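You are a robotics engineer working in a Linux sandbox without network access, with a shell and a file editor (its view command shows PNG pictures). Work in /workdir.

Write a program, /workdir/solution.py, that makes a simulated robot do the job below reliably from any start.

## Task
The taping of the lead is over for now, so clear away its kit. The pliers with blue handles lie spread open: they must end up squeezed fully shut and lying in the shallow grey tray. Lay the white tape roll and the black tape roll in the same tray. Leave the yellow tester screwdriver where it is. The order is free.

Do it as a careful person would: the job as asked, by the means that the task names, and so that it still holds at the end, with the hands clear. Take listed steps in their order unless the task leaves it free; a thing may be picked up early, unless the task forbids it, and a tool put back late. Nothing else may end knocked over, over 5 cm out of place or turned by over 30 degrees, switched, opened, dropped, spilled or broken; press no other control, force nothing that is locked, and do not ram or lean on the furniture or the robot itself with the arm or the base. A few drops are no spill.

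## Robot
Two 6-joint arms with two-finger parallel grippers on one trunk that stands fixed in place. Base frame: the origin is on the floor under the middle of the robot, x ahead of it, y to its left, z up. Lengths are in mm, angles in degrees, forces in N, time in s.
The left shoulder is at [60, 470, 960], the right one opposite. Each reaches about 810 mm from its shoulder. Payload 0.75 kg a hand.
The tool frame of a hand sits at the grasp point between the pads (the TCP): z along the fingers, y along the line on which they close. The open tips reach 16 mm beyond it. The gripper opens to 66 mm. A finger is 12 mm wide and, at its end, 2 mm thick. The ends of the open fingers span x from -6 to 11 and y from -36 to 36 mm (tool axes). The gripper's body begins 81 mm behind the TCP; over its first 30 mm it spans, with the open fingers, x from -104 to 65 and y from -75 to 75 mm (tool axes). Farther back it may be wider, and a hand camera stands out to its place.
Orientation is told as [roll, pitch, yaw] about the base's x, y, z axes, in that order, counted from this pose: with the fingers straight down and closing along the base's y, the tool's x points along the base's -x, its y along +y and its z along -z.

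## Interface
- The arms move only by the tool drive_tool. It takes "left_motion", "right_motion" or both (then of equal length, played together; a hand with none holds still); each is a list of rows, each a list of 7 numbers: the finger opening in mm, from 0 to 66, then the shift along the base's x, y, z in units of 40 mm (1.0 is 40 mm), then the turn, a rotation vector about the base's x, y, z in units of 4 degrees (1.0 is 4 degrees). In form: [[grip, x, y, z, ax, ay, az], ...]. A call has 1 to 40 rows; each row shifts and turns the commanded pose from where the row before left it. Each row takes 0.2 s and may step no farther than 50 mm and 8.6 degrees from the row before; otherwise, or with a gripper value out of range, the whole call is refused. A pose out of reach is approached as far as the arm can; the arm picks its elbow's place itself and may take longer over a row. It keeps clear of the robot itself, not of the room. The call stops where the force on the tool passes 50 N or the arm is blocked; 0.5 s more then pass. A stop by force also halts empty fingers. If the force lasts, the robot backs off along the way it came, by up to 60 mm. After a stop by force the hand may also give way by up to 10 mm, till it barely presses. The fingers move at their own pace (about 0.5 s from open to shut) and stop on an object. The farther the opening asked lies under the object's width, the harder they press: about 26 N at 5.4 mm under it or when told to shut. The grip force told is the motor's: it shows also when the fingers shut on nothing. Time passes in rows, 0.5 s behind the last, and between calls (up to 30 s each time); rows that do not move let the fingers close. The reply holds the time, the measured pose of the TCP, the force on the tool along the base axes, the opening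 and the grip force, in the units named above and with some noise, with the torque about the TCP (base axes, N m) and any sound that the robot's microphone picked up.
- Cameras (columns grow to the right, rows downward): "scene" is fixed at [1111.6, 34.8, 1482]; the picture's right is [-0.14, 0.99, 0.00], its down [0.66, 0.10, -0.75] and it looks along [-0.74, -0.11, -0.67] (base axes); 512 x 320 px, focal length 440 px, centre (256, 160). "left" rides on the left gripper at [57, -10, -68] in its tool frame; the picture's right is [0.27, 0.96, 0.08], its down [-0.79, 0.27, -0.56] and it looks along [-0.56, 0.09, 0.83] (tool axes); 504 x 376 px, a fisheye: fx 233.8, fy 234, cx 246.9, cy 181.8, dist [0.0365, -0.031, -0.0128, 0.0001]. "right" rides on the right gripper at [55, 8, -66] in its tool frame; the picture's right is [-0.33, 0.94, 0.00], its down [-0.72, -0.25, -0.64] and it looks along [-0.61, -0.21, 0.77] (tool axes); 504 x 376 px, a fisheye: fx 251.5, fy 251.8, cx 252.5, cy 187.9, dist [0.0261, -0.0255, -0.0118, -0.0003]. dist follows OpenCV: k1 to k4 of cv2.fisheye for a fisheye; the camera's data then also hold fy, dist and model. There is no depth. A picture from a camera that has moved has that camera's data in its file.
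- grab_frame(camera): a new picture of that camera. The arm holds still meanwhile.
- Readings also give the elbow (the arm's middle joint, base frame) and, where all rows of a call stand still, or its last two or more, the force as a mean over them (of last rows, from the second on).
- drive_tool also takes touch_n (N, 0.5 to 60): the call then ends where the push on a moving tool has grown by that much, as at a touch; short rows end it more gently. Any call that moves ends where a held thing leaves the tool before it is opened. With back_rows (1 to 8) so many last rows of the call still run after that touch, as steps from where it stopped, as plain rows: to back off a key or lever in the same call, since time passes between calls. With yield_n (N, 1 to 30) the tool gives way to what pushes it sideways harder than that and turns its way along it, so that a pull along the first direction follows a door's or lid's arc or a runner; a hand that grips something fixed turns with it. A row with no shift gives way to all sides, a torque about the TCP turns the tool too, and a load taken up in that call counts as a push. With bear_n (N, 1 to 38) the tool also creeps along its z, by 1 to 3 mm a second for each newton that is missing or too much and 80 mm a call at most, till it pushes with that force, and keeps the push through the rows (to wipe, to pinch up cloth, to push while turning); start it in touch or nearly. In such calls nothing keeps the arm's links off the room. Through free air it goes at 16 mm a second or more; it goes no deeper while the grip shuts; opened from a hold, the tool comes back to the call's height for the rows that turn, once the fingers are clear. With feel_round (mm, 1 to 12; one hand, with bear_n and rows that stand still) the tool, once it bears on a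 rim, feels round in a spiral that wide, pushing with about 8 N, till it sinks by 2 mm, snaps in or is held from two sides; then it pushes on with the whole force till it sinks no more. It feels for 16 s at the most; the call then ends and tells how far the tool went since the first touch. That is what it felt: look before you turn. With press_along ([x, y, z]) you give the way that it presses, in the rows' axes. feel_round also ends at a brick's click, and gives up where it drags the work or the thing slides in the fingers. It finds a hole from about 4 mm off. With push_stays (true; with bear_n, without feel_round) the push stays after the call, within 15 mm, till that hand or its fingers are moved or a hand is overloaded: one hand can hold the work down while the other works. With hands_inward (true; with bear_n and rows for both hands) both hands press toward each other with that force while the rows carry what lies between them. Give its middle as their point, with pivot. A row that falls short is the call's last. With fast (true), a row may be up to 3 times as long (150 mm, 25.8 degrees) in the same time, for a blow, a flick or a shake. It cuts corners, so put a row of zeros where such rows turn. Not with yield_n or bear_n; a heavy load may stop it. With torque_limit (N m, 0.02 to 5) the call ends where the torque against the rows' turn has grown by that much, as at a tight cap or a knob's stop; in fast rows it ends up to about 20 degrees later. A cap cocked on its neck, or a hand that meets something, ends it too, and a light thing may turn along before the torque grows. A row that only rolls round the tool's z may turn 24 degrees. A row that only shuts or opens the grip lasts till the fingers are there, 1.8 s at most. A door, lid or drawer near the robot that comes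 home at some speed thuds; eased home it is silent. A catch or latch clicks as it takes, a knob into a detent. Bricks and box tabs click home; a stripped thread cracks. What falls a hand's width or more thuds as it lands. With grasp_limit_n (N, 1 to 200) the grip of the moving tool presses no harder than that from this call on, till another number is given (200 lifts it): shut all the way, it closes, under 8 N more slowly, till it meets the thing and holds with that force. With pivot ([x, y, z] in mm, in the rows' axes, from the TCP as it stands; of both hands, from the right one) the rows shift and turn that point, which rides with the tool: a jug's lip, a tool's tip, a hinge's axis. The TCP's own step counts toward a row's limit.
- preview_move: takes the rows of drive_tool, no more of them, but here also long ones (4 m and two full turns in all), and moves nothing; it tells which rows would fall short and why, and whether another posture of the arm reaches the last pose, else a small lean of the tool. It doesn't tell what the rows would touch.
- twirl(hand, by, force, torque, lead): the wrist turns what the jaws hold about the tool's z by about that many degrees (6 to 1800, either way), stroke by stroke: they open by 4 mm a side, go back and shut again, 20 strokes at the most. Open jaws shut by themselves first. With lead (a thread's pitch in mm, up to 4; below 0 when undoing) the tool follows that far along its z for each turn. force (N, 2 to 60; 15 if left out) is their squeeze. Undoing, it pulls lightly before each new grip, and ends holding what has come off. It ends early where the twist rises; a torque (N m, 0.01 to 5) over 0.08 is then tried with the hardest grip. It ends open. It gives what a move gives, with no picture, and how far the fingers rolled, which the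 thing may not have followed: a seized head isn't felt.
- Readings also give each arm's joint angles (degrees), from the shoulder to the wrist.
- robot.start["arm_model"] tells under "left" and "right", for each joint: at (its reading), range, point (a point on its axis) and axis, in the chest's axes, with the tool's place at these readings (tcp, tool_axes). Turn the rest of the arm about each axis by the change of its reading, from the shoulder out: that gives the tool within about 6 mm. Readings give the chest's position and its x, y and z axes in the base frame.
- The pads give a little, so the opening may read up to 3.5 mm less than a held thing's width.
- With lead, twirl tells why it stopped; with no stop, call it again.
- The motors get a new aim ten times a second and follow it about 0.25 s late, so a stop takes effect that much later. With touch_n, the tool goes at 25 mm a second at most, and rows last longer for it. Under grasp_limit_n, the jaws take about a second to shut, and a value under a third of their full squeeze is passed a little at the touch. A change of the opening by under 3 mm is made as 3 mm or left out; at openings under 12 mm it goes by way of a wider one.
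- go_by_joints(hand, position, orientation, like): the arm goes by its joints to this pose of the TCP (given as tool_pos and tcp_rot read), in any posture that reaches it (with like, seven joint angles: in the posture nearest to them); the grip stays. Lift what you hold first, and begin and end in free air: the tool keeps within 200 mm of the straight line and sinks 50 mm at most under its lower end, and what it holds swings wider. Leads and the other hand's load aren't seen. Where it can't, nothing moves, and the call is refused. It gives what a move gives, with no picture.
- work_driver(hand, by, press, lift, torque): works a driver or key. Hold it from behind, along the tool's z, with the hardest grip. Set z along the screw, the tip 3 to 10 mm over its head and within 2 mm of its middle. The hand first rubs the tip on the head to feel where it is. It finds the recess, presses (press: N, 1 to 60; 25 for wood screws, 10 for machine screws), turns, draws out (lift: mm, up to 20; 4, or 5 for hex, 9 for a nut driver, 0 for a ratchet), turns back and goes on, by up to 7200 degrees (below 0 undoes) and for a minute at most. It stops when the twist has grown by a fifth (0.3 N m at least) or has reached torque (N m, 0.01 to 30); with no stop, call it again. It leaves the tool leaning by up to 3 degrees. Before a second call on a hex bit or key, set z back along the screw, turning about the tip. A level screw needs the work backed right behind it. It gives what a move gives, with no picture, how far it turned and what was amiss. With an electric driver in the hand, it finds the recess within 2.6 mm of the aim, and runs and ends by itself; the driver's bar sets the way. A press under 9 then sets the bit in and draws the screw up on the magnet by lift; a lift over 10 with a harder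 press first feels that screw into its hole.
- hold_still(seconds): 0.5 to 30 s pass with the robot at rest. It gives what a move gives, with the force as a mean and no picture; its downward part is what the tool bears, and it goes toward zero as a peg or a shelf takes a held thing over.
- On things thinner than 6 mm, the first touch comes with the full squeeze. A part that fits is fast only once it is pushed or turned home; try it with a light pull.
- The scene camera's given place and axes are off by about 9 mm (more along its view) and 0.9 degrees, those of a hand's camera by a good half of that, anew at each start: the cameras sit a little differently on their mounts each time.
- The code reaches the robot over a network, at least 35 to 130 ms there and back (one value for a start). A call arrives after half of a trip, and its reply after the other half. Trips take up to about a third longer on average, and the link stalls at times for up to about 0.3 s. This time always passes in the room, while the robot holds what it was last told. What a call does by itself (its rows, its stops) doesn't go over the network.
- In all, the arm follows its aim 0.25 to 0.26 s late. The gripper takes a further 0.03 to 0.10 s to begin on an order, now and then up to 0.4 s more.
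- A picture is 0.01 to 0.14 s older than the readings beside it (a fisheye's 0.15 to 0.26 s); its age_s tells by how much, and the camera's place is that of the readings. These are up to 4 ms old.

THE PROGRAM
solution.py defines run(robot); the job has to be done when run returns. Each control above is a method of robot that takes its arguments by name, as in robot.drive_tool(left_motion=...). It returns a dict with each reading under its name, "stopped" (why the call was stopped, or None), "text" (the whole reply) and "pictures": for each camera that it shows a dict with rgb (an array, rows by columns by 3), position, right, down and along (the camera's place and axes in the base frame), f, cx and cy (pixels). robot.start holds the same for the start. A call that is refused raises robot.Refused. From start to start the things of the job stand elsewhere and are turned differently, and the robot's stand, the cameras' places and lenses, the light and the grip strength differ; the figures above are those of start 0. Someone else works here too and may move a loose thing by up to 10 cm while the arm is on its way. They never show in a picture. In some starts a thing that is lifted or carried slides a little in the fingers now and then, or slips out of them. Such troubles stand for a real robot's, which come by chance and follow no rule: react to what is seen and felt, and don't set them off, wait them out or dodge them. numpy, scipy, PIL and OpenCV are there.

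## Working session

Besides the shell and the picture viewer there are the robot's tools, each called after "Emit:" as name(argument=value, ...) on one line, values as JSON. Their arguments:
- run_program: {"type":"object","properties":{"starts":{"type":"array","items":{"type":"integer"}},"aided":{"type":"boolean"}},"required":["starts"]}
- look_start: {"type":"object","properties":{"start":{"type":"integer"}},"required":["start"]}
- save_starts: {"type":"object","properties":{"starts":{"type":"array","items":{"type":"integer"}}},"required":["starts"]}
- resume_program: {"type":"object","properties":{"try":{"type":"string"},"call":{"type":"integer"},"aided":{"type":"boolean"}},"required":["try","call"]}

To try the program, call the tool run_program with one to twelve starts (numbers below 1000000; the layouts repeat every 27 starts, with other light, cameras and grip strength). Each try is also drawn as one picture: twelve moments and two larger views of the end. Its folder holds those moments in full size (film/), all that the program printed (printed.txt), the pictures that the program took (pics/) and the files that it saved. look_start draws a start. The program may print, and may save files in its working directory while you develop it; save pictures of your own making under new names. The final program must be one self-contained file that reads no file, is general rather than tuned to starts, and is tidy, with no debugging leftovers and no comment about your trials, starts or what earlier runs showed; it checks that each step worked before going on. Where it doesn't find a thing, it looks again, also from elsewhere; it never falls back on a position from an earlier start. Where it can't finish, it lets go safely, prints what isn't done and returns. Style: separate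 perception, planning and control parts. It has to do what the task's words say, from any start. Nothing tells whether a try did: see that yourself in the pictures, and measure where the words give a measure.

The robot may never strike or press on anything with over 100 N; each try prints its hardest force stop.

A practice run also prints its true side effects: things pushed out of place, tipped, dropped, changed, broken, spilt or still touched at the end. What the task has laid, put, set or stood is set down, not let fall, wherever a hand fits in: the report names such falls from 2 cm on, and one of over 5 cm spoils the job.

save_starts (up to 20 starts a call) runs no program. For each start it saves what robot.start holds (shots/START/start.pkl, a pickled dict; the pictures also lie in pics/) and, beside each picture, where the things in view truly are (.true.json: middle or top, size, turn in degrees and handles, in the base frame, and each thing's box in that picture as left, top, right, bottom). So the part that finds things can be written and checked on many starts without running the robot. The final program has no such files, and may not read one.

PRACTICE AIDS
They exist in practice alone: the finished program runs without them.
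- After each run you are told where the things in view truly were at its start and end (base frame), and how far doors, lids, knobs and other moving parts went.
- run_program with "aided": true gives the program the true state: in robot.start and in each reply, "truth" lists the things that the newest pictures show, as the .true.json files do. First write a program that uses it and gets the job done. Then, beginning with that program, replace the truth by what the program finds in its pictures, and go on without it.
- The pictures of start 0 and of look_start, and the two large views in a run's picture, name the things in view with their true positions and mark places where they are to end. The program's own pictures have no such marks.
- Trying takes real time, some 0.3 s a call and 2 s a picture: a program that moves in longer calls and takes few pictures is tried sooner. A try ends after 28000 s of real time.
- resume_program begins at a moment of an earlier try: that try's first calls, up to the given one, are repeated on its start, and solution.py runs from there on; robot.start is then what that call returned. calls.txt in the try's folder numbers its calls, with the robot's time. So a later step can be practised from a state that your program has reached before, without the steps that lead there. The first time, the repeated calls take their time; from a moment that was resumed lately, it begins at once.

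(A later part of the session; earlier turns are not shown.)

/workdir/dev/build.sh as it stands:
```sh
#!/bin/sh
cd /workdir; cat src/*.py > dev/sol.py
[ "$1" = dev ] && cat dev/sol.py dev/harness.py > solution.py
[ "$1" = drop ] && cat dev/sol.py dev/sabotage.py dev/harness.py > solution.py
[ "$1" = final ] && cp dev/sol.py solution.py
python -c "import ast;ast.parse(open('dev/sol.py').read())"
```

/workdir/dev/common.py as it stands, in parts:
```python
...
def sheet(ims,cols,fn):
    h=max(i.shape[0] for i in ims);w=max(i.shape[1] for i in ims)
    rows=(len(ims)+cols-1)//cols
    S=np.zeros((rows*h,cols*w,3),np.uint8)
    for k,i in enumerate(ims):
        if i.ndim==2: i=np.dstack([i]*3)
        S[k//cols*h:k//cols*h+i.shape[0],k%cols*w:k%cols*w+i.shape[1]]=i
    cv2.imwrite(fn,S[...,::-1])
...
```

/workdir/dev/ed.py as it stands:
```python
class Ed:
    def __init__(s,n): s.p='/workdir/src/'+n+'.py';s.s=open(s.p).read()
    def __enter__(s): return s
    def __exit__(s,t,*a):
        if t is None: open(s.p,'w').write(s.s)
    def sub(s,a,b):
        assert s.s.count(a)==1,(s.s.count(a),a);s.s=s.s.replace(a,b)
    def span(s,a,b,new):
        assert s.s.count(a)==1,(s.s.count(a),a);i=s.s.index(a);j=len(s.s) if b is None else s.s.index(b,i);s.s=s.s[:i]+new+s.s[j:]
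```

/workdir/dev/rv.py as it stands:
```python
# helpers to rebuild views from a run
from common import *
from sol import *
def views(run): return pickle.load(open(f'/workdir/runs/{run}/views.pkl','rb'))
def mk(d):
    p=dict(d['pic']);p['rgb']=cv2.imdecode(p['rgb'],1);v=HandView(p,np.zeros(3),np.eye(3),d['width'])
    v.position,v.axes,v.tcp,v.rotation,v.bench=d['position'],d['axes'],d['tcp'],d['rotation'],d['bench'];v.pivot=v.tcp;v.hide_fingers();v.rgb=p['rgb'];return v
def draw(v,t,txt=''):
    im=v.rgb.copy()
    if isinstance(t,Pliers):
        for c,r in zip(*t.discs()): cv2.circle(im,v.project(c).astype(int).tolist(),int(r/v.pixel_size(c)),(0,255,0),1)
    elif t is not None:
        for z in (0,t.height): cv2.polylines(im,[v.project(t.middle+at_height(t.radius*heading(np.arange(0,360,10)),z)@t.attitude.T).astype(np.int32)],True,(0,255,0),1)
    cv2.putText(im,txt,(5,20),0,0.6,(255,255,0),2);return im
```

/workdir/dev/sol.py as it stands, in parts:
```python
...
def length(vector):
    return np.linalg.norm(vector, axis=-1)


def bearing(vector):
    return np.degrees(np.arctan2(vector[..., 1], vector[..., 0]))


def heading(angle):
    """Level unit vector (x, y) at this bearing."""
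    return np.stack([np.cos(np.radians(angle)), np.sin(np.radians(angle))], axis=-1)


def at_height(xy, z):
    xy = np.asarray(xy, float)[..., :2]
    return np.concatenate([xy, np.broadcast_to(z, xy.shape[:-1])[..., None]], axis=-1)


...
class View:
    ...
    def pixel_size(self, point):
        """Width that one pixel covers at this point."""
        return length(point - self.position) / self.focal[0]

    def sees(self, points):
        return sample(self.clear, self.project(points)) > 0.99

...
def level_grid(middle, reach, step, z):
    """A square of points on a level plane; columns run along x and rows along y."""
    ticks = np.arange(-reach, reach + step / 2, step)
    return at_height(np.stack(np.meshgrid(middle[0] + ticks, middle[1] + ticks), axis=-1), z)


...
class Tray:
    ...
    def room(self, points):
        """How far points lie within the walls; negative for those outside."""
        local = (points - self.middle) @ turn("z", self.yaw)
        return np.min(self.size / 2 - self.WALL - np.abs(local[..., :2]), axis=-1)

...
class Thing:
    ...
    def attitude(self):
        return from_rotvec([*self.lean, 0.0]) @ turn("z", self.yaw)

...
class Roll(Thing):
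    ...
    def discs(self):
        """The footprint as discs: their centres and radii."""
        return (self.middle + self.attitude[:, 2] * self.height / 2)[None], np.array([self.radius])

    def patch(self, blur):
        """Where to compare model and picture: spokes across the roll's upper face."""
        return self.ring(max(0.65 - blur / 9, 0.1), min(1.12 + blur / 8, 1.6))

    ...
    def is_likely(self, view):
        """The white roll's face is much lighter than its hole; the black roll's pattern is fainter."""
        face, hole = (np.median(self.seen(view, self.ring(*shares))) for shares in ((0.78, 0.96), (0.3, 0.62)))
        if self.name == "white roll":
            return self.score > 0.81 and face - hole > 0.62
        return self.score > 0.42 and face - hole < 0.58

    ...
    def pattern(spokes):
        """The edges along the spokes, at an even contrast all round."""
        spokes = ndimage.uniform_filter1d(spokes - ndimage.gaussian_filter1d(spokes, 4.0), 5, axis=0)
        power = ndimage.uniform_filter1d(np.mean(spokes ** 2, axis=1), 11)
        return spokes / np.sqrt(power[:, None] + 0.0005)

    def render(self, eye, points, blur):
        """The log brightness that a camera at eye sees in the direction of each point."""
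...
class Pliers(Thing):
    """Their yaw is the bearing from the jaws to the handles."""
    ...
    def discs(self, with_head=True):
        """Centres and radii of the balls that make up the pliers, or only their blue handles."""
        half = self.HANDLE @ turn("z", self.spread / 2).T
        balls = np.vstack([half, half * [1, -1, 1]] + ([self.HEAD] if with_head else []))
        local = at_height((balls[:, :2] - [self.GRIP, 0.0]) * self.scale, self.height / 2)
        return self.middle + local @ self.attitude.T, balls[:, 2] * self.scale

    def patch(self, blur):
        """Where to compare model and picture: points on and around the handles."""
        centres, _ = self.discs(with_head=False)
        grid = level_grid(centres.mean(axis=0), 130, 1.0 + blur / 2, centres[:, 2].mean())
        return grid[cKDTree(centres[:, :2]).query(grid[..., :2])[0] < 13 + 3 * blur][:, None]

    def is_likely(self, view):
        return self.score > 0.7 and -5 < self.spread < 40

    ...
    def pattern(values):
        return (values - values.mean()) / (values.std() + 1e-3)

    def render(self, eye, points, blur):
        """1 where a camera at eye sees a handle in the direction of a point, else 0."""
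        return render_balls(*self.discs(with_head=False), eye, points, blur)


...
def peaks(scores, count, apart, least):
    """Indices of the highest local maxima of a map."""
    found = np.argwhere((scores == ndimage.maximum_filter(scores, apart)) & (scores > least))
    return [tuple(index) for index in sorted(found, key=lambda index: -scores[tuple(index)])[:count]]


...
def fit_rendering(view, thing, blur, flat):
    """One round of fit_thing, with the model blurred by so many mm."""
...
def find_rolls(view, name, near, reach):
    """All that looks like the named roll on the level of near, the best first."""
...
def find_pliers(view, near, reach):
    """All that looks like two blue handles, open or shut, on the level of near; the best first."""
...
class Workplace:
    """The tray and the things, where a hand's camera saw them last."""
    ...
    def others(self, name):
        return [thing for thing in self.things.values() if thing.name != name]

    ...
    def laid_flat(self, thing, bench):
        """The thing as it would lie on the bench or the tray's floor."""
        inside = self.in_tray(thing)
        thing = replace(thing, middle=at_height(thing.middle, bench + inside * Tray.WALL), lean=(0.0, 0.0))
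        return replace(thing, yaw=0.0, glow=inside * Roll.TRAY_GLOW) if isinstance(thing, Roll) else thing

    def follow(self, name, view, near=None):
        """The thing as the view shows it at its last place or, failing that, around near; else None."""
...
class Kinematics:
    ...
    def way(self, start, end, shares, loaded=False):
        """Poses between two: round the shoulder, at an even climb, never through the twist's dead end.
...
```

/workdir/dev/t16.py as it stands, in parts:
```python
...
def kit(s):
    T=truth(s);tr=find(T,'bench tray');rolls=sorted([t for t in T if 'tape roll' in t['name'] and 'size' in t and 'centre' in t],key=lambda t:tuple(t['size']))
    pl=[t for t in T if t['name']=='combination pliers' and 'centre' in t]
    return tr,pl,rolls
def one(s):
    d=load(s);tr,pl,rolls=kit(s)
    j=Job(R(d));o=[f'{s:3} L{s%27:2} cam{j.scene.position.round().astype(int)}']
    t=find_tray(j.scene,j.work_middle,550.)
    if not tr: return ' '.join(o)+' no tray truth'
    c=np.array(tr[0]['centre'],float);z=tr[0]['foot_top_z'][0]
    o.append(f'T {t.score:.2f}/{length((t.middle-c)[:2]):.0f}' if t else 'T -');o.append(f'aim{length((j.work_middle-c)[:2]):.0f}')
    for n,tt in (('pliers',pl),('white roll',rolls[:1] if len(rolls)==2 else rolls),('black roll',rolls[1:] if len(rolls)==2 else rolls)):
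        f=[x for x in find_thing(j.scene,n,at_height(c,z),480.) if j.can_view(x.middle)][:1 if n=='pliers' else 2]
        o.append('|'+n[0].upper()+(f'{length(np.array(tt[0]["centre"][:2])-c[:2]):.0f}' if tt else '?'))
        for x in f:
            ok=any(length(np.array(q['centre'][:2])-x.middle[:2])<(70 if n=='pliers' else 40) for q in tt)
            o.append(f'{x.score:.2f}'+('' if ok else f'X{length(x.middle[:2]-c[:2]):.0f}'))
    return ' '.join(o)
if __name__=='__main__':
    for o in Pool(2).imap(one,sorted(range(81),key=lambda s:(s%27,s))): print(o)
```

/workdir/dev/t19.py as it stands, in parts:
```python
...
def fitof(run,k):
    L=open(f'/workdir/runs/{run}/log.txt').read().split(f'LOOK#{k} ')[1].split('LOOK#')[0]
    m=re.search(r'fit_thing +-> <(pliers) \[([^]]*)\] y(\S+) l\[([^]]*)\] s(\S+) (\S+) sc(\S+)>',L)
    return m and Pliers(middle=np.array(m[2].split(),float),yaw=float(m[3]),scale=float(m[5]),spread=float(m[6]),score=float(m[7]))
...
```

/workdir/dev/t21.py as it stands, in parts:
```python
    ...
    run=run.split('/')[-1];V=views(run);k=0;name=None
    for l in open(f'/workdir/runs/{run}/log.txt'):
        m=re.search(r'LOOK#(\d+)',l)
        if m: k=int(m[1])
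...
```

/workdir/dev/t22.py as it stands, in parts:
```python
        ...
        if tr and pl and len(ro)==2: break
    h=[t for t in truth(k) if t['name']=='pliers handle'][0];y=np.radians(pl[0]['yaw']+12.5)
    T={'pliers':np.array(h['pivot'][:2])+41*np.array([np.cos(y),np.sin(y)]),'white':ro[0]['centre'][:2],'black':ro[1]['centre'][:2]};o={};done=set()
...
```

View /workdir/out/vw.png

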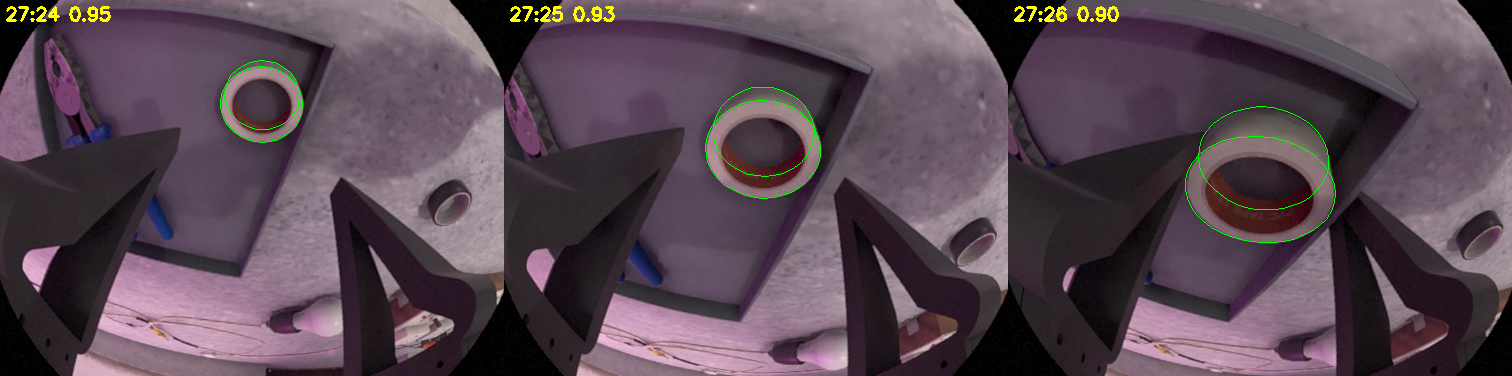

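```bash
cd /workdir/dev && export OMP_NUM_THREADS=1 OPENBLAS_NUM_THREADS=1 && mkdir -p bak && cp -r ../src bak/src_014 && python - <<'EOF'
from ed import Ed
with Ed('d_things') as e:
    e.sub('''    scale: float = 1.0
    score: float = 0.0

    SURE''','''    propped: bool = False       # whether it rests on the tray's rim or on another thing
    scale: float = 1.0
    score: float = 0.0

    SURE''')
    e.sub('''    def hull(self):
''','''    def gap_to(self, other):
        (centres, radii), (other_centres, other_radii) = self.discs(), other.discs()
        return np.min(length((centres[:, None] - other_centres)[..., :2]) - radii[:, None] - other_radii)

    def highest_underside(self):
        centres, radii = self.discs()
        return np.max(centres[:, 2] + radii * np.sin(np.radians(length(self.lean)))) - self.height / 2

    def hull(self):
''')
    e.sub('''        centres, _ = self.discs(with_head=False)
        grid = level_grid(centres.mean(axis=0), 130, 1.0 + blur / 2, centres[:, 2].mean())
        return grid[cKDTree(centres[:, :2]).query(grid[..., :2])[0] < 13 + 3 * blur][:, None]
''','''        centres, _ = self.discs(with_head=False)
        grid = centres.mean(axis=0) + level_grid((0, 0), 100, 1.0 + blur / 2, 0.0) @ self.attitude.T
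        return grid[cKDTree(centres).query(grid)[0] < 13 + 3 * blur][:, None]
''')
    e.span('def fit_rendering(','def find_rolls(','''def fit_rendering(views, thing, least_blur, hinges):
    """One round of fit_thing, with the model blurred by at least so many mm."""
    sights = []
    for view in views:
        blur = max(least_blur, 1.4 * view.pixel_size(thing.middle))
        points = thing.patch(blur)
        in_sight = view.sees(points).all(axis=1)
        if in_sight.mean() > 0.35:
            sights.append((view, points[in_sight], blur))
        elif view is views[-1]:
            return replace(thing, score=0.0)

    def model(steps):
        varied = {name: getattr(thing, name) + spread * step
                  for (name, spread), step in zip(thing.VARIES.items(), steps[3:])}
        if len(hinges) == 0:
            return replace(thing, middle=thing.middle + [6, 6, 0] * steps[:3], scale=thing.scale + 0.05 * steps[2],
                           **varied)
        return replace(thing, middle=thing.middle + [6, 6, 4] * steps[:3],
                       lean=thing.lean + 6 * steps[-len(hinges):] @ hinges, **varied)

    def standard(parts):
        return np.concatenate([thing.pattern(part).ravel() / np.sqrt(part.size * len(parts)) for part in parts])

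    def drawn(steps):
        trial = model(steps)
        return standard([trial.render(view.position, points, blur) for view, points, blur in sights])

    seen = standard([thing.seen(view, points) for view, points, _ in sights])
    steps = least_squares(lambda trial: np.r_[drawn(trial) - seen, 0.02 * trial],
                          np.zeros(3 + len(thing.VARIES) + len(hinges)), max_nfev=20, ftol=1e-3).x
    return replace(model(steps), score=float(drawn(steps) @ seen))


def fit_thing(views, thing, hinges=()):
    """The thing near where it is thought to be; its score is 0 if the last view shows too little of it.

    Without hinges it is taken to lie flat on its level, and its size is measured.
    Otherwise its height is measured, and its lean about these level axes.
    """
    for blur in (2.5, 0.6):
        thing = fit_rendering(views, thing, blur, hinges)
    return thing if abs(thing.scale - 1) < 0.22 else replace(thing, score=0.0)


def fit_propped(views, thing, wall_yaw):
    """The thing near where it is thought to be, though it may lie higher and lean any way."""
    face = thing.middle + thing.height * thing.attitude[:, 2]
    sight = views[-1].position - face
    guesses = [thing]
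    if not (thing.propped and thing.is_sure):
        for lean in thing.USUAL_LEAN * heading(wall_yaw + np.arange(0, 360, 90)):
            under = face + 10.0 * sight / sight[2] - thing.height * replace(thing, lean=lean).attitude[:, 2]
            guesses.append(replace(thing, middle=under, lean=lean))
    return max((fit_thing(views, guess, np.eye(2)) for guess in guesses), key=lambda fit: fit.score)


''')
    e.sub("USUAL_RADIUS, USUAL_HEIGHT = 24.5, 17.3","USUAL_RADIUS, USUAL_HEIGHT, USUAL_LEAN = 24.5, 17.3, 28.0")
    e.sub("    USUAL_HEIGHT = 15.0\n","    USUAL_HEIGHT, USUAL_LEAN = 15.0, 12.0\n")
    e.span("    fits = [fit_thing(view, replace(usual","def find_pliers",'''    return [fit_thing([view], replace(usual, middle=at_height(grid[cell], near[2]),
                                      scale=scales[scores.argmax(axis=0)[cell]]))
            for cell in peaks(scores.max(axis=0), 8, half, 0.15)]


''')
    e.sub("on the level of near, the best first.","on the level of near.")
    e.sub("on the level of near; the best first.","on the level of near.")
    e.span("    fits = [fit_thing(view, guess) for guess in guesses[:3]","class Workplace",'''    return [fit_thing([view], guess) for guess in guesses[:3] + turned[:1] if guess.score > 0.25]


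def find_thing(view, name, near, reach):
    """Whatever looks a little like the named thing, the best first."""
    fits = find_pliers(view, near, reach) if name == "pliers" else find_rolls(view, name, near, reach)
    return sorted(fits, key=lambda fit: -fit.score)


''')
    e.sub('''        self.things = {}

''','''        self.things = {}
        self.lifted = {}        # the scales of the things that have been lifted, and so may no longer lie flat

''')
    e.span("    def is_stowed(self, name):","    def measure_tray",'''    def is_by_wall(self, thing):
        centres, radii = thing.discs()
        return np.min(np.abs(self.tray.room(centres)) - radii) < 10

    def is_crowded(self, thing):
        return self.is_by_wall(thing) or any(thing.gap_to(other) < 2 for other in self.others(thing.name))

    def is_stowed(self, name):
        """Whether the thing lay flat within the tray's walls, and shut if it is the pliers."""
        thing = self.things.get(name)
        if thing is None or not thing.is_sure or thing.propped:
            return False
        centres, radii = thing.discs()
        return np.min(self.tray.room(centres) - radii) > -10 and (name != "pliers" or thing.spread < 3)

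''')
    e.sub('''        thing = replace(thing, middle=at_height(thing.middle, bench + inside * Tray.WALL), lean=(0.0, 0.0))
''','''        middle = at_height(thing.middle, bench + inside * Tray.WALL)
        thing = replace(thing, middle=middle, lean=(0.0, 0.0), propped=False)
''')
    e.span("    def follow(self, name, view, near=None):",None,'''    def follow(self, name, views, near):
        """The thing as the last view shows it at its last place or, failing that, around near; else None."""
        for guess in self._guesses(name, views[-1], near):
            thing = self._fit(guess, views)
            if thing.is_sure:
                self.things[name] = thing
                return thing
        return None

    def _guesses(self, name, view, near):
        if name in self.things:
            yield self.things[name]
        found = find_thing(view, name, at_height(near, view.bench), self.STRAY)
        yield from [thing for thing in found if thing.is_likely(view)][:1]
        if name in self.lifted:
            yield from [replace(thing, propped=True, score=0.0) for thing in found if self.is_crowded(thing)
                        and all(length(thing.middle - other.middle) > 15 for other in self.others(name))][:4]

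    def _fit(self, guess, views):
        """Fit the thing as lying flat, unless it may be propped up and two views show that it is."""
        bench = views[-1].bench
        flat = fit_thing(views[-1:], self.laid_flat(guess, bench))
        start = flat if flat.is_sure and not guess.propped else guess
        if guess.name not in self.lifted or not self.is_crowded(start):
            return flat
        start = start if start.propped else self.laid_flat(start, bench)
        free = fit_propped(views[-2:], replace(start, scale=self.lifted[guess.name]), self.tray.yaw)
        if free.is_sure and free.highest_underside() > flat.middle[2] + 12.0:
            return replace(free, propped=True)
        return flat

    def lose(self, thing):
        """Note that the thing is about there, but has to be seen again."""
        self.things[thing.name] = replace(thing, score=0.0, propped=False)
        self.lifted.setdefault(thing.name, thing.scale)


''')
EOF
./build.sh; cat > t23.py <<'EOF'
# offline test of follow() on view pairs with truth
from rv import *
import sys,re,time,sol
from multiprocessing import Pool
from t16 import kit
def parse(run):
    trays={};k=-1;tr=None;sc={};pairs=[];lost={}
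    for l in open(f'/workdir/runs/{run}/log.txt'):
        m=re.search(r'LOOK#(\d+)',l)
        if m: k=int(m[1])
        m=re.search(r'(?:fit|find)_tray.*-> <tray \[([^]]*)\] y(\S+) \[([^]]*)\] sc(\S+)',l)
        if m and float(m[4])>=.5: tr=Tray(np.array(m[1].split(),float),float(m[2]),np.array(m[3].split(),float))
        trays[k]=tr
        m=re.search(r' grip .*-> <([a-z ]*) \[.* s(\S+) ',l)
        if m: sc.setdefault(m[1],float(re.search(r'\] s(\S+) ',l)[1]))
    return trays,sc
def one(a):
    run,k,n=a.split(':');k=int(k);name={'p':'pliers','w':'white roll','b':'black roll'}[n];V=views(run);trays,sc=parse(run)
    vs=[mk(V[k-1]),mk(V[k])];W=Workplace();W.tray=replace(trays[k],middle=at_height(trays[k].middle,vs[1].bench));T=V[k]['truth']
    sizes=sorted({tuple(t['size']) for d in V for t in d['truth'] if 'tape roll' in t['name'] and 'size' in t})
    if n=='p':
        t=[t for t in T if t['name']=='combination pliers'][0];h=[t for t in T if t['name']=='pliers handle'][0];y=bearing((np.array(t['centre'])+h['centre'])/2-h['pivot'])
        g=Pliers(middle=at_height(h['pivot'][:2]+40*heading(y),vs[1].bench+38),yaw=y,scale=sc[name])
    else:
        t=[t for t in T if 'tape roll' in t['name'] and tuple(t.get('size',()))==sizes['wb'.index(n)%len(sizes)]];t=t['wb'.index(n)%len(t)]
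        g=Roll(name=name,middle=at_height(t['centre'],vs[1].bench+38),scale=sc[name])
    W.lose(replace(g,middle=g.middle+[15,-12,0]));F=[];fp=fit_propped
    def spy(*a): r=fp(*a);F.append(f'{r.score:.2f}/{r.highest_underside()-vs[1].bench:.0f}/{length(r.lean):.0f}');return r
    sol.fit_propped=spy;t0=time.time();r=W.follow(name,vs,g.middle)
    return f"{a[9:]} tilt{t['tilt']} -> "+(f"prop{int(r.propped)} lean{length(r.lean):.0f} d{length((r.middle-g.middle)[:2]):.0f} sc{r.score:.2f} stowed{int(W.is_stowed(name))}" if r else 'None')+f' {time.time()-t0:.1f}s '+' '.join(F),draw(vs[1],r,a[9:])[:260,80:420]
if __name__=='__main__':
    R=Pool(2).map(one,sys.argv[1:]);[print(r[0]) for r in R];sheet([r[1] for r in R],5,'/workdir/out/vw.png')
EOF
cat > drops.txt <<'EOF'
013_start27:14:p 013_start27:23:w 013_start31:11:p 013_start31:21:w 013_start31:74:b 013_start32:12:p 013_start32:53:w 013_start32:168:b 013_start33:12:p 013_start33:34:w 013_start33:163:b 013_start34:26:w 013_start34:58:b 013_start36:12:p 013_start36:50:w 013_start36:112:b
EOF
python t23.py $(cat drops.txt)
```

```text
27:14:p tilt0 -> prop0 lean0 d10 sc0.96 stowed1 4.7s 0.85/-18/6 0.85/-19/6
27:23:w tilt0 -> prop0 lean0 d1 sc0.94 stowed1 3.3s 0.10/4/18 0.95/4/1
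31:11:p tilt0 -> prop0 lean0 d2 sc0.98 stowed1 1.0s 0.97/12/1
31:21:w tilt32 -> None 6.6s 0.28/17/34 0.53/27/50 0.36/-2/24 0.33/-2/26
31:74:b tilt0 -> prop0 lean0 d2 sc0.84 stowed1 0.9s 
32:12:p tilt22 -> prop1 lean22 d4 sc0.97 stowed0 1.3s 0.97/36/22
32:53:w tilt90 -> None 6.7s 0.44/-23/2 0.40/26/19 0.29/23/32 0.31/22/18
32:168:b tilt0 -> prop0 lean0 d3 sc0.85 stowed1 3.6s 0.22/30/18 0.84/10/1
33:12:p tilt20 -> prop1 lean20 d6 sc0.97 stowed0 1.1s 0.97/30/20
33:34:w tilt32 -> prop1 lean34 d5 sc0.90 stowed0 3.7s 0.18/47/7 0.90/28/34
33:163:b tilt61 -> None 9.1s 0.25/30/23 0.27/28/38 0.23/-13/3 0.24/-7/8 0.28/14/11
34:26:w tilt0 -> prop1 lean9 d8 sc0.83 stowed0 3.9s 0.44/48/33 0.83/37/9
34:58:b tilt0 -> prop0 lean0 d1 sc0.83 stowed1 0.9s 
36:12:p tilt16 -> prop1 lean16 d5 sc0.97 stowed0 1.3s 0.97/43/16
36:50:w tilt31 -> None 8.7s 0.16/-1/12 0.57/9/28 0.21/42/39 0.31/11/16 0.16/42/45
36:112:b tilt28 -> prop1 lean43 d94 sc0.60 stowed0 5.8s 0.14/25/26 0.41/31/27 0.60/35/43
```

```bash
cd /workdir && wc -l src/*.py && cat dev/build.sh && cat src/a_head.py src/b_view.py
```

```text
   67 src/a_head.py
  185 src/b_view.py
  149 src/c_bench.py
  511 src/d_things.py
  355 src/e_plan.py
  174 src/f_control.py
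  281 src/g_job.py
 1722 total
#!/bin/sh
cd /workdir; cat src/*.py > dev/sol.py
[ "$1" = dev ] && cat dev/sol.py dev/harness.py > solution.py
[ "$1" = drop ] && cat dev/sol.py dev/sabotage.py dev/harness.py > solution.py
[ "$1" = final ] && cp dev/sol.py solution.py
python -c "import ast;ast.parse(open('dev/sol.py').read())"
"""Clear away the taping kit: squeeze the pliers shut, lay them and both tape rolls in the tray.

The file has four parts: perception (pictures to things), planning (things to hand poses),
control (hand poses to robot calls) and the job that ties them together.
Lengths are in mm, angles in degrees, forces in N, all in the base frame unless told otherwise.
"""
from copy import copy
from dataclasses import dataclass, replace
from itertools import combinations, product

import cv2
import numpy as np
from scipy import ndimage
from scipy.optimize import least_squares
from scipy.spatial import cKDTree
from scipy.spatial.transform import Rotation

HANDS = ("left", "right")
UP = np.array([0.0, 0.0, 1.0])
FINGERS_DOWN = np.diag([-1.0, 1.0, -1.0])
FULL_OPENING = 66.0
TIP_REACH = 16.0


def turn(axis, angle):
    """Rotation matrix (or a stack of them) about the axis 'x', 'y' or 'z'."""
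    angle = np.radians(angle)
    i = "xyz".index(axis)
    j, k = (i + 1) % 3, (i + 2) % 3
    matrix = np.zeros(np.shape(angle) + (3, 3))
    matrix[..., i, i] = 1.0
    matrix[..., j, j] = matrix[..., k, k] = np.cos(angle)
    matrix[..., k, j] = np.sin(angle)
    matrix[..., j, k] = -np.sin(angle)
    return matrix


def from_rotvec(vector):
    return Rotation.from_rotvec(vector, degrees=True).as_matrix()


def to_rotvec(matrix):
    return Rotation.from_matrix(matrix).as_rotvec(degrees=True)


def wrap(angle, period=360.0):
    return (angle + period / 2) % period - period / 2


def length(vector):
    return np.linalg.norm(vector, axis=-1)


def bearing(vector):
    return np.degrees(np.arctan2(vector[..., 1], vector[..., 0]))


def heading(angle):
    """Level unit vector (x, y) at this bearing."""
    return np.stack([np.cos(np.radians(angle)), np.sin(np.radians(angle))], axis=-1)


def at_height(xy, z):
    xy = np.asarray(xy, float)[..., :2]
    return np.concatenate([xy, np.broadcast_to(z, xy.shape[:-1])[..., None]], axis=-1)


# ======================================================================================
# Perception
# ======================================================================================

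LENS_LIMIT = 1.02   # radians off its axis to which a fisheye's picture is usable
UNIT_BALL = np.array([turn("z", a) @ turn("y", b)[0] for a, b in product(range(0, 360, 30), range(-90, 91, 30))])


class View:
    """A picture, the camera that took it, and a mask of the pixels that the robot leaves clear.

    The camera's told orientation errs by a small turn about the pivot.
    """

    def __init__(self, picture):
        self.position = self.pivot = np.array(picture["position"], float)
        self.axes = np.array([picture[name] for name in ("right", "down", "along")], float)
        self.focal = np.array([picture["f"], picture.get("fy", picture["f"])], float)
        self.centre = np.array([picture["cx"], picture["cy"]], float)
        self.dist = picture["dist"] if picture.get("model") == "fisheye" else None
        rgb = cv2.GaussianBlur(np.asarray(picture["rgb"], np.float32), (0, 0), 0.6)
        self.light = np.log(rgb.mean(axis=2) + 10.0)
        self.blue = (rgb[..., 2] - rgb[..., :2].max(axis=2)) / (rgb[..., 2] + 15.0)
        self.clear = np.ones(self.light.shape, np.float32)
        if self.dist is not None:
            rows, columns = np.indices(self.light.shape)
            off_axis = length((np.stack([columns, rows], axis=-1) - self.centre) / self.focal)
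            self.clear[off_axis > LENS_LIMIT] = 0.0

    def project(self, points):
        local = (points - self.position) @ self.axes.T
        if self.dist is None:
            gain = 1.0 / np.maximum(local[..., 2], 1.0)
        else:
            aside = length(local[..., :2]) + 1e-9
            angle = np.arctan2(aside, local[..., 2])
            square = np.minimum(angle, 1.2) ** 2
            gain = angle * np.polyval([*self.dist[::-1], 1.0], square) / aside
        return local[..., :2] * gain[..., None] * self.focal + self.centre

    def pixel_size(self, point):
        """Width that one pixel covers at this point."""
        return length(point - self.position) / self.focal[0]

    def sees(self, points):
        return sample(self.clear, self.project(points)) > 0.99

    def hide_hull(self, points):
        pixels = np.clip(self.project(points), -2000, 2000).astype(np.int32)
        cv2.fillConvexPoly(self.clear, cv2.convexHull(pixels), 0.0)

    def without(self, centres, radii):
        """This view with all that lies behind these balls out of sight."""
        view = copy(self)
        view.clear = self.clear.copy()
        for centre, radius in zip(centres, np.broadcast_to(radii, len(centres))):
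            if (centre - self.position) @ self.axes[2] > radius:
                view.hide_hull(centre + radius * UNIT_BALL)
        return view


def sample(image, pixels):
    """The image's values at sub-pixel places; 0 outside it."""
    places = np.reshape(pixels, (-1, 2))[:, ::-1].T
    return ndimage.map_coordinates(image, places, order=1).reshape(np.shape(pixels)[:-1])


def level_grid(middle, reach, step, z):
    """A square of points on a level plane; columns run along x and rows along y."""
    ticks = np.arange(-reach, reach + step / 2, step)
    return at_height(np.stack(np.meshgrid(middle[0] + ticks, middle[1] + ticks), axis=-1), z)


def strokes(start, end, count):
    """Short pieces of an edge, as pairs of points. Its dark side lies to the left of its way."""
    shares = (np.arange(count)[:, None] + np.array([0.5, 0.6])) / count
    return np.asarray(start) + shares[..., None] * (np.asarray(end) - np.asarray(start))


def seek_edges(view, pieces, search):
    """For each piece: the image normal, the nearby dark-to-light edge, its strength, if in sight."""
    pixels = view.project(pieces)
    way = pixels[:, 1] - pixels[:, 0]
    normal = np.stack([-way[:, 1], way[:, 0]], axis=-1) / (length(way)[:, None] + 1e-9)
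    offsets = np.arange(-search - 1.5, search + 1.6, 0.5)
    line = pixels[:, :1] + offsets[:, None] * normal[:, None]
    light, clear = sample(view.light, line), sample(view.clear, line) > 0.99
    rise = (light[:, 6:] + light[:, 4:-2] - light[:, 2:-4] - light[:, :-6]) / 2
    rise *= clear[:, 6:] & clear[:, :-6]
    offsets = offsets[3:-3]
    best = np.argmax(rise * (1.0 - 0.5 * (offsets / search) ** 2), axis=1)
    edge = pixels[:, 0] + offsets[best, None] * normal
    return normal, edge, rise[np.arange(len(best)), best], clear[:, clear.shape[1] // 2]


def fit_outline(views, outline, start, spread, searches):
    """Fit the values of outline(values, view) to the edges in the views, seeking so many mm wide.

    Returns the values and, for each piece of the outline, if it is in sight and if it lies on an edge.
    """
    start = np.asarray(start, float)
    values = start
    for search in searches:
        targets = []
        for view in views:
            pieces = outline(values, view)
            pixels = np.clip(round(search / view.pixel_size(pieces.mean(axis=(0, 1)))), 2, 40)
            normal, edge, strength, _ = seek_edges(view, pieces, pixels)
            targets.append((view, normal, edge, np.clip((strength - 0.05) / 0.2, 0, 1), max(0.7, pixels / 4)))

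        def misfit(trial):
            parts = [(trial - start) / spread]
            for view, normal, edge, weight, slack in targets:
                miss = np.sum((view.project(outline(trial, view)[:, 0]) - edge) * normal, axis=1)
                parts.append(weight * slack * np.arctan(miss / slack))
            return np.concatenate(parts)

        values = least_squares(misfit, values, x_scale=spread, max_nfev=12).x
    found = [seek_edges(view, outline(values, view), 1.5)[2:] for view in views]
    strength, in_sight = (np.array(part) for part in zip(*found))
    return values, in_sight.any(axis=0), np.any(in_sight & (strength > 0.12), axis=0)


# ---- The hand's own fingers -----------------------------------------------------------

# A finger's outline as its camera sees it: tool x, distance outward from the pad, tool z.
FINGER_OUTLINE = np.array([[14.5, 16.7, -16.0], [8.0, 3.1, 16.2], [7.7, 0.0, 16.0],
                           [-1.0, 0.0, 15.7], [-12.5, 3.2, -16.0]])
# A finger's cross sections: tool z, half width along x, thickness.
FINGER_SECTIONS = np.array([[16.0, 6.0, 3.0], [8.0, 7.5, 7.0], [0.0, 9.0, 10.5], [-8.0, 11.0, 14.0],
                            [-18.0, 13.5, 19.0], [-30.0, 16.0, 28.0], [-42.0, 19.0, 42.0],
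                            [-70.0, 22.0, 42.0]])
PAD_MIDDLE = 2.5    # tool x of the pads' middle line


def finger_corners(opening, side, margin=0.0):
    """Points on the four long edges of one finger, in the tool frame."""
    return np.array([[PAD_MIDDLE + along * (half + margin), side * (opening / 2 + out), z + margin]
                     for z, half, thickness in FINGER_SECTIONS
                     for along in (-1, 1) for out in (-margin, thickness + margin)])


def finger_strokes(opening):
    pieces = []
    for side in (-1, 1):
        corners = (FINGER_OUTLINE + [0.0, opening / 2, 0.0]) * [1, side, 1]
        for first, count in ((0, 14), (2, 6), (3, 12)):
            pieces.append(strokes(*corners[first:first + 2][::side], count))
    return np.concatenate(pieces)


class HandView(View):
    """A hand camera's picture; seat and seat_axes tell how that camera sits in the tool frame."""

    def __init__(self, picture, seat, seat_axes, opening):
        super().__init__(picture)
        self.seat, self.seat_axes, self.opening = seat, seat_axes, opening
        self.rotation = self.read_rotation = self.axes.T @ seat_axes
        self.tcp = self.pivot = self.position - self.rotation @ seat
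        self.features = self.bench = None

    def set_pose(self, mount, skew, shift=0.0):
        """Correct the camera's seat on the tool by mount and the tool's orientation by skew."""
        self.rotation = from_rotvec(skew) @ self.read_rotation
        self.position = self.tcp + shift + self.rotation @ (self.seat + mount)
        self.axes = self.seat_axes @ self.rotation.T

    def hide_fingers(self):
        for side in (-1, 1):
            self.hide_hull(self.tcp + finger_corners(self.opening, side, 1.5) @ self.rotation.T)


def measure_mount(view):
    """How far a hand camera sits from its told place, by its view of the fingers; with a score."""
    pieces = finger_strokes(view.opening)

    def outline(mount, _):
        return view.tcp + (pieces - mount) @ view.rotation.T

    fits = [fit_outline([view], outline, [x, y, 0.0], np.full(3, 6.0), (5.5, 3.5, 1.7, 1.0))
            for x, y in product((0, -7, 7, -14, 14), (0, -7, 7))]
    mount, _, on_edge = max(fits, key=lambda fit: fit[2].mean())
    return mount, on_edge.mean()
```

```bash
cd /workdir && cat src/c_bench.py
```

```text
# ---- The bench, known by its speckles -------------------------------------------------

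def top_view(view, channel, grid):
    """A channel as it looks on the grid, and where that is in sight; the rest is filled smoothly."""
    pixels = view.project(grid)
    values, seen = sample(channel, pixels), sample(view.clear, pixels) > 0.99
    usual = np.median(values[seen]) if seen.any() else 0.0
    fill = (blurred(values * seen, 12) + 1e-4 * usual) / (blurred(seen, 12) + 1e-4)
    return np.where(seen, values, fill), seen


def blurred(image, sigma):
    return cv2.GaussianBlur(image.astype(np.float32), (0, 0), sigma)


def speckles(view, bench):
    """Marks on the bench: their places, their rays in the camera's axes, and their descriptors."""
    height = view.position[2] - bench
    step = height / 230
    grid = level_grid(view.position + 0.8 * height * view.axes[2], 1.2 * height, step, bench)
    light, seen = top_view(view, view.light, grid)
    grain = np.clip(128 + 800 * (blurred(light, 0.8) - blurred(light, 6)), 0, 255).astype(np.uint8)
    sift = cv2.SIFT_create(2500, contrastThreshold=0.01)
    found = sift.detect(grain, cv2.erode(seen.astype(np.uint8), np.ones((13, 13))))
    upright = [cv2.KeyPoint(*mark.pt, mark.size, 0, mark.response, mark.octave)
               for mark in {mark.pt: mark for mark in found}.values()]
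    if len(upright) < 20:
        return None
    marks, descriptors = sift.compute(grain, upright)
    places = at_height(grid[0, 0, :2] + step * np.array([mark.pt for mark in marks]), bench)
    return places, (places - view.position) @ view.axes.T, descriptors


def shared_speckles(first, second):
    """The rays of the marks that two views have in common; None if they are too few."""
    if first.features is None or second.features is None:
        return None
    (places_a, rays_a, looks_a), (places_b, rays_b, looks_b) = first.features, second.features
    matches = [(best.queryIdx, best.trainIdx) for best, rival in cv2.BFMatcher().knnMatch(looks_a, looks_b, 2)
               if best.distance < 0.8 * rival.distance
               and length(places_a[best.queryIdx] - places_b[best.trainIdx]) < 70]
    if len(matches) < 20:
        return None
    a, b = np.array(matches).T
    tolerance = 1.2 * max(view.pixel_size(places_a[a].mean(axis=0)) for view in (first, second))
    _, agree = cv2.findHomography(places_a[a, :2], places_b[b, :2], cv2.RANSAC, tolerance)
    kept = np.flatnonzero(agree)
    if len(kept) < 20:
        return None
    kept = kept[::1 + len(kept) // 80]
    return rays_a[a[kept]], rays_b[b[kept]]


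def posture_change(first, second):
    """A measure, in mm, of how far the arm has moved between two views."""
    return length(first.tcp - second.tcp) + 5 * length(to_rotvec(first.read_rotation @ second.read_rotation.T))


class HandEye:
    """What one hand's pictures tell of its camera's mount, its true orientation and the bench's height.

    The arm's readings drift with its posture, so the last two are found anew with every picture.
    """

    SKEW_DRIFT, PLACE_DRIFT = 0.003, 0.012      # for each mm of posture change

    def __init__(self, picture, tcp, rotation, bench):
        first = View(picture)
        self.seat, self.seat_axes = (first.position - tcp) @ rotation, first.axes @ rotation
        self.mount, self.mount_score = np.zeros(3), 0.0
        self.skew, self.skew_doubt = np.zeros(3), 3.0
        self.bench, self.bench_doubt = bench, 60.0
        self.views, self.links = [], []

    @property
    def knows_bench(self):
        return self.bench_doubt < 9.0

    def take_in(self, picture, opening, load=None):
        """Refine the calibration with a new picture; returns its view, with the pose corrected."""
        view = HandView(picture, self.seat, self.seat_axes, opening)
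        if self.mount_score < 0.9 and view.opening > FULL_OPENING - 2:
            mount, score = measure_mount(view)
            if score > max(self.mount_score, 0.7):
                self.mount, self.mount_score = mount, score
        view.set_pose(self.mount, self.skew)
        view.hide_fingers()
        view.features = speckles(view.without(*load.hull()) if load else view, self.bench)
        change = posture_change(self.views[-1], view) if self.views else 0.0
        self.skew_doubt += self.SKEW_DRIFT * change
        self.bench_doubt += self.PLACE_DRIFT * change
        self.views = [old for old in self.views if 20 < length(old.position - view.position) < 300][-3:] + [view]
        self.links = [link for link in self.links if link[0] in self.views and link[1] in self.views]
        offered = [(old, view, shared_speckles(old, view)) for old in self.views[:-1]]
        sound = [link for link in offered if link[2] is not None and self._adjust([link])[2] < 25]
        self.links += sound
        bench, skew, _ = self._adjust(self.links)
        if sound:
            self.skew, self.skew_doubt = skew, 0.7
            self.bench, self.bench_doubt = bench, 0.018 * (view.position[2] - bench)
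        view.set_pose(self.mount, self.skew)
        view.bench = self.bench
        return view

    def _adjust(self, links):
        """Turn and shift the views, and lift the bench, till the shared marks fall together.

        Returns the bench's height, the newest view's skew, and how unlikely the outcome is.
        """
        views = self.views
        changes = np.array([posture_change(a, b) for a, b in zip(views, views[1:])])[:, None]

        def on_bench(view, rays, bench):
            rays = rays @ view.axes
            return view.position + rays * (bench - view.position[2]) / rays[:, 2:]

        def misfit(values):
            bench, (skews, shifts) = values[0], values[1:].reshape(2, -1, 3)
            for view, skew, shift in zip(views, skews, shifts):
                view.set_pose(self.mount, skew, shift)
            parts = [(bench - self.bench) / self.bench_doubt, (skews[-1] - self.skew) / self.skew_doubt,
                     shifts[-1] / 0.05, np.diff(shifts, axis=0) / (0.3 + self.PLACE_DRIFT * changes),
                     np.diff(skews, axis=0) / (0.15 + self.SKEW_DRIFT * changes)]
            for first, second, rays in links:
                a, b = on_bench(first, rays[0], bench), on_bench(second, rays[1], bench)
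                parts.append(np.arcsinh((a - b)[:, :2] / np.hypot(first.pixel_size(a), second.pixel_size(b))[:, None]))
            return np.concatenate([np.ravel(part) for part in parts])

        start = np.r_[self.bench, np.tile(self.skew, len(views)), np.zeros(3 * len(views))]
        values = least_squares(misfit, start, max_nfev=40).x
        rest = misfit(values)
        return values[0], values[1:].reshape(2, -1, 3)[0, -1], rest @ rest - 0.15 * len(rest)


def bare_bench(views, grid):
    """Where on the grid two views show the same speckles, and where two views could have."""
    bare, compared = np.zeros((2,) + grid.shape[:2], bool)
    grains = []
    for view in views:
        light, seen = top_view(view, view.light, grid)
        steep = view.position[2] - grid[..., 2] > 0.5 * length(view.position - grid)
        grains.append((blurred(light, 0.7) - blurred(light, 2.5), ndimage.binary_erosion(seen, iterations=2) & steep))
    for (a, seen_a), (b, seen_b) in combinations(grains, 2):
        power = np.sqrt(blurred(a * a, 3) * blurred(b * b, 3))
        compared |= seen_a & seen_b
        bare |= seen_a & seen_b & (blurred(a * b, 3) > 0.55 * power) & (power < 0.07 ** 2)
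    return bare, compared
```

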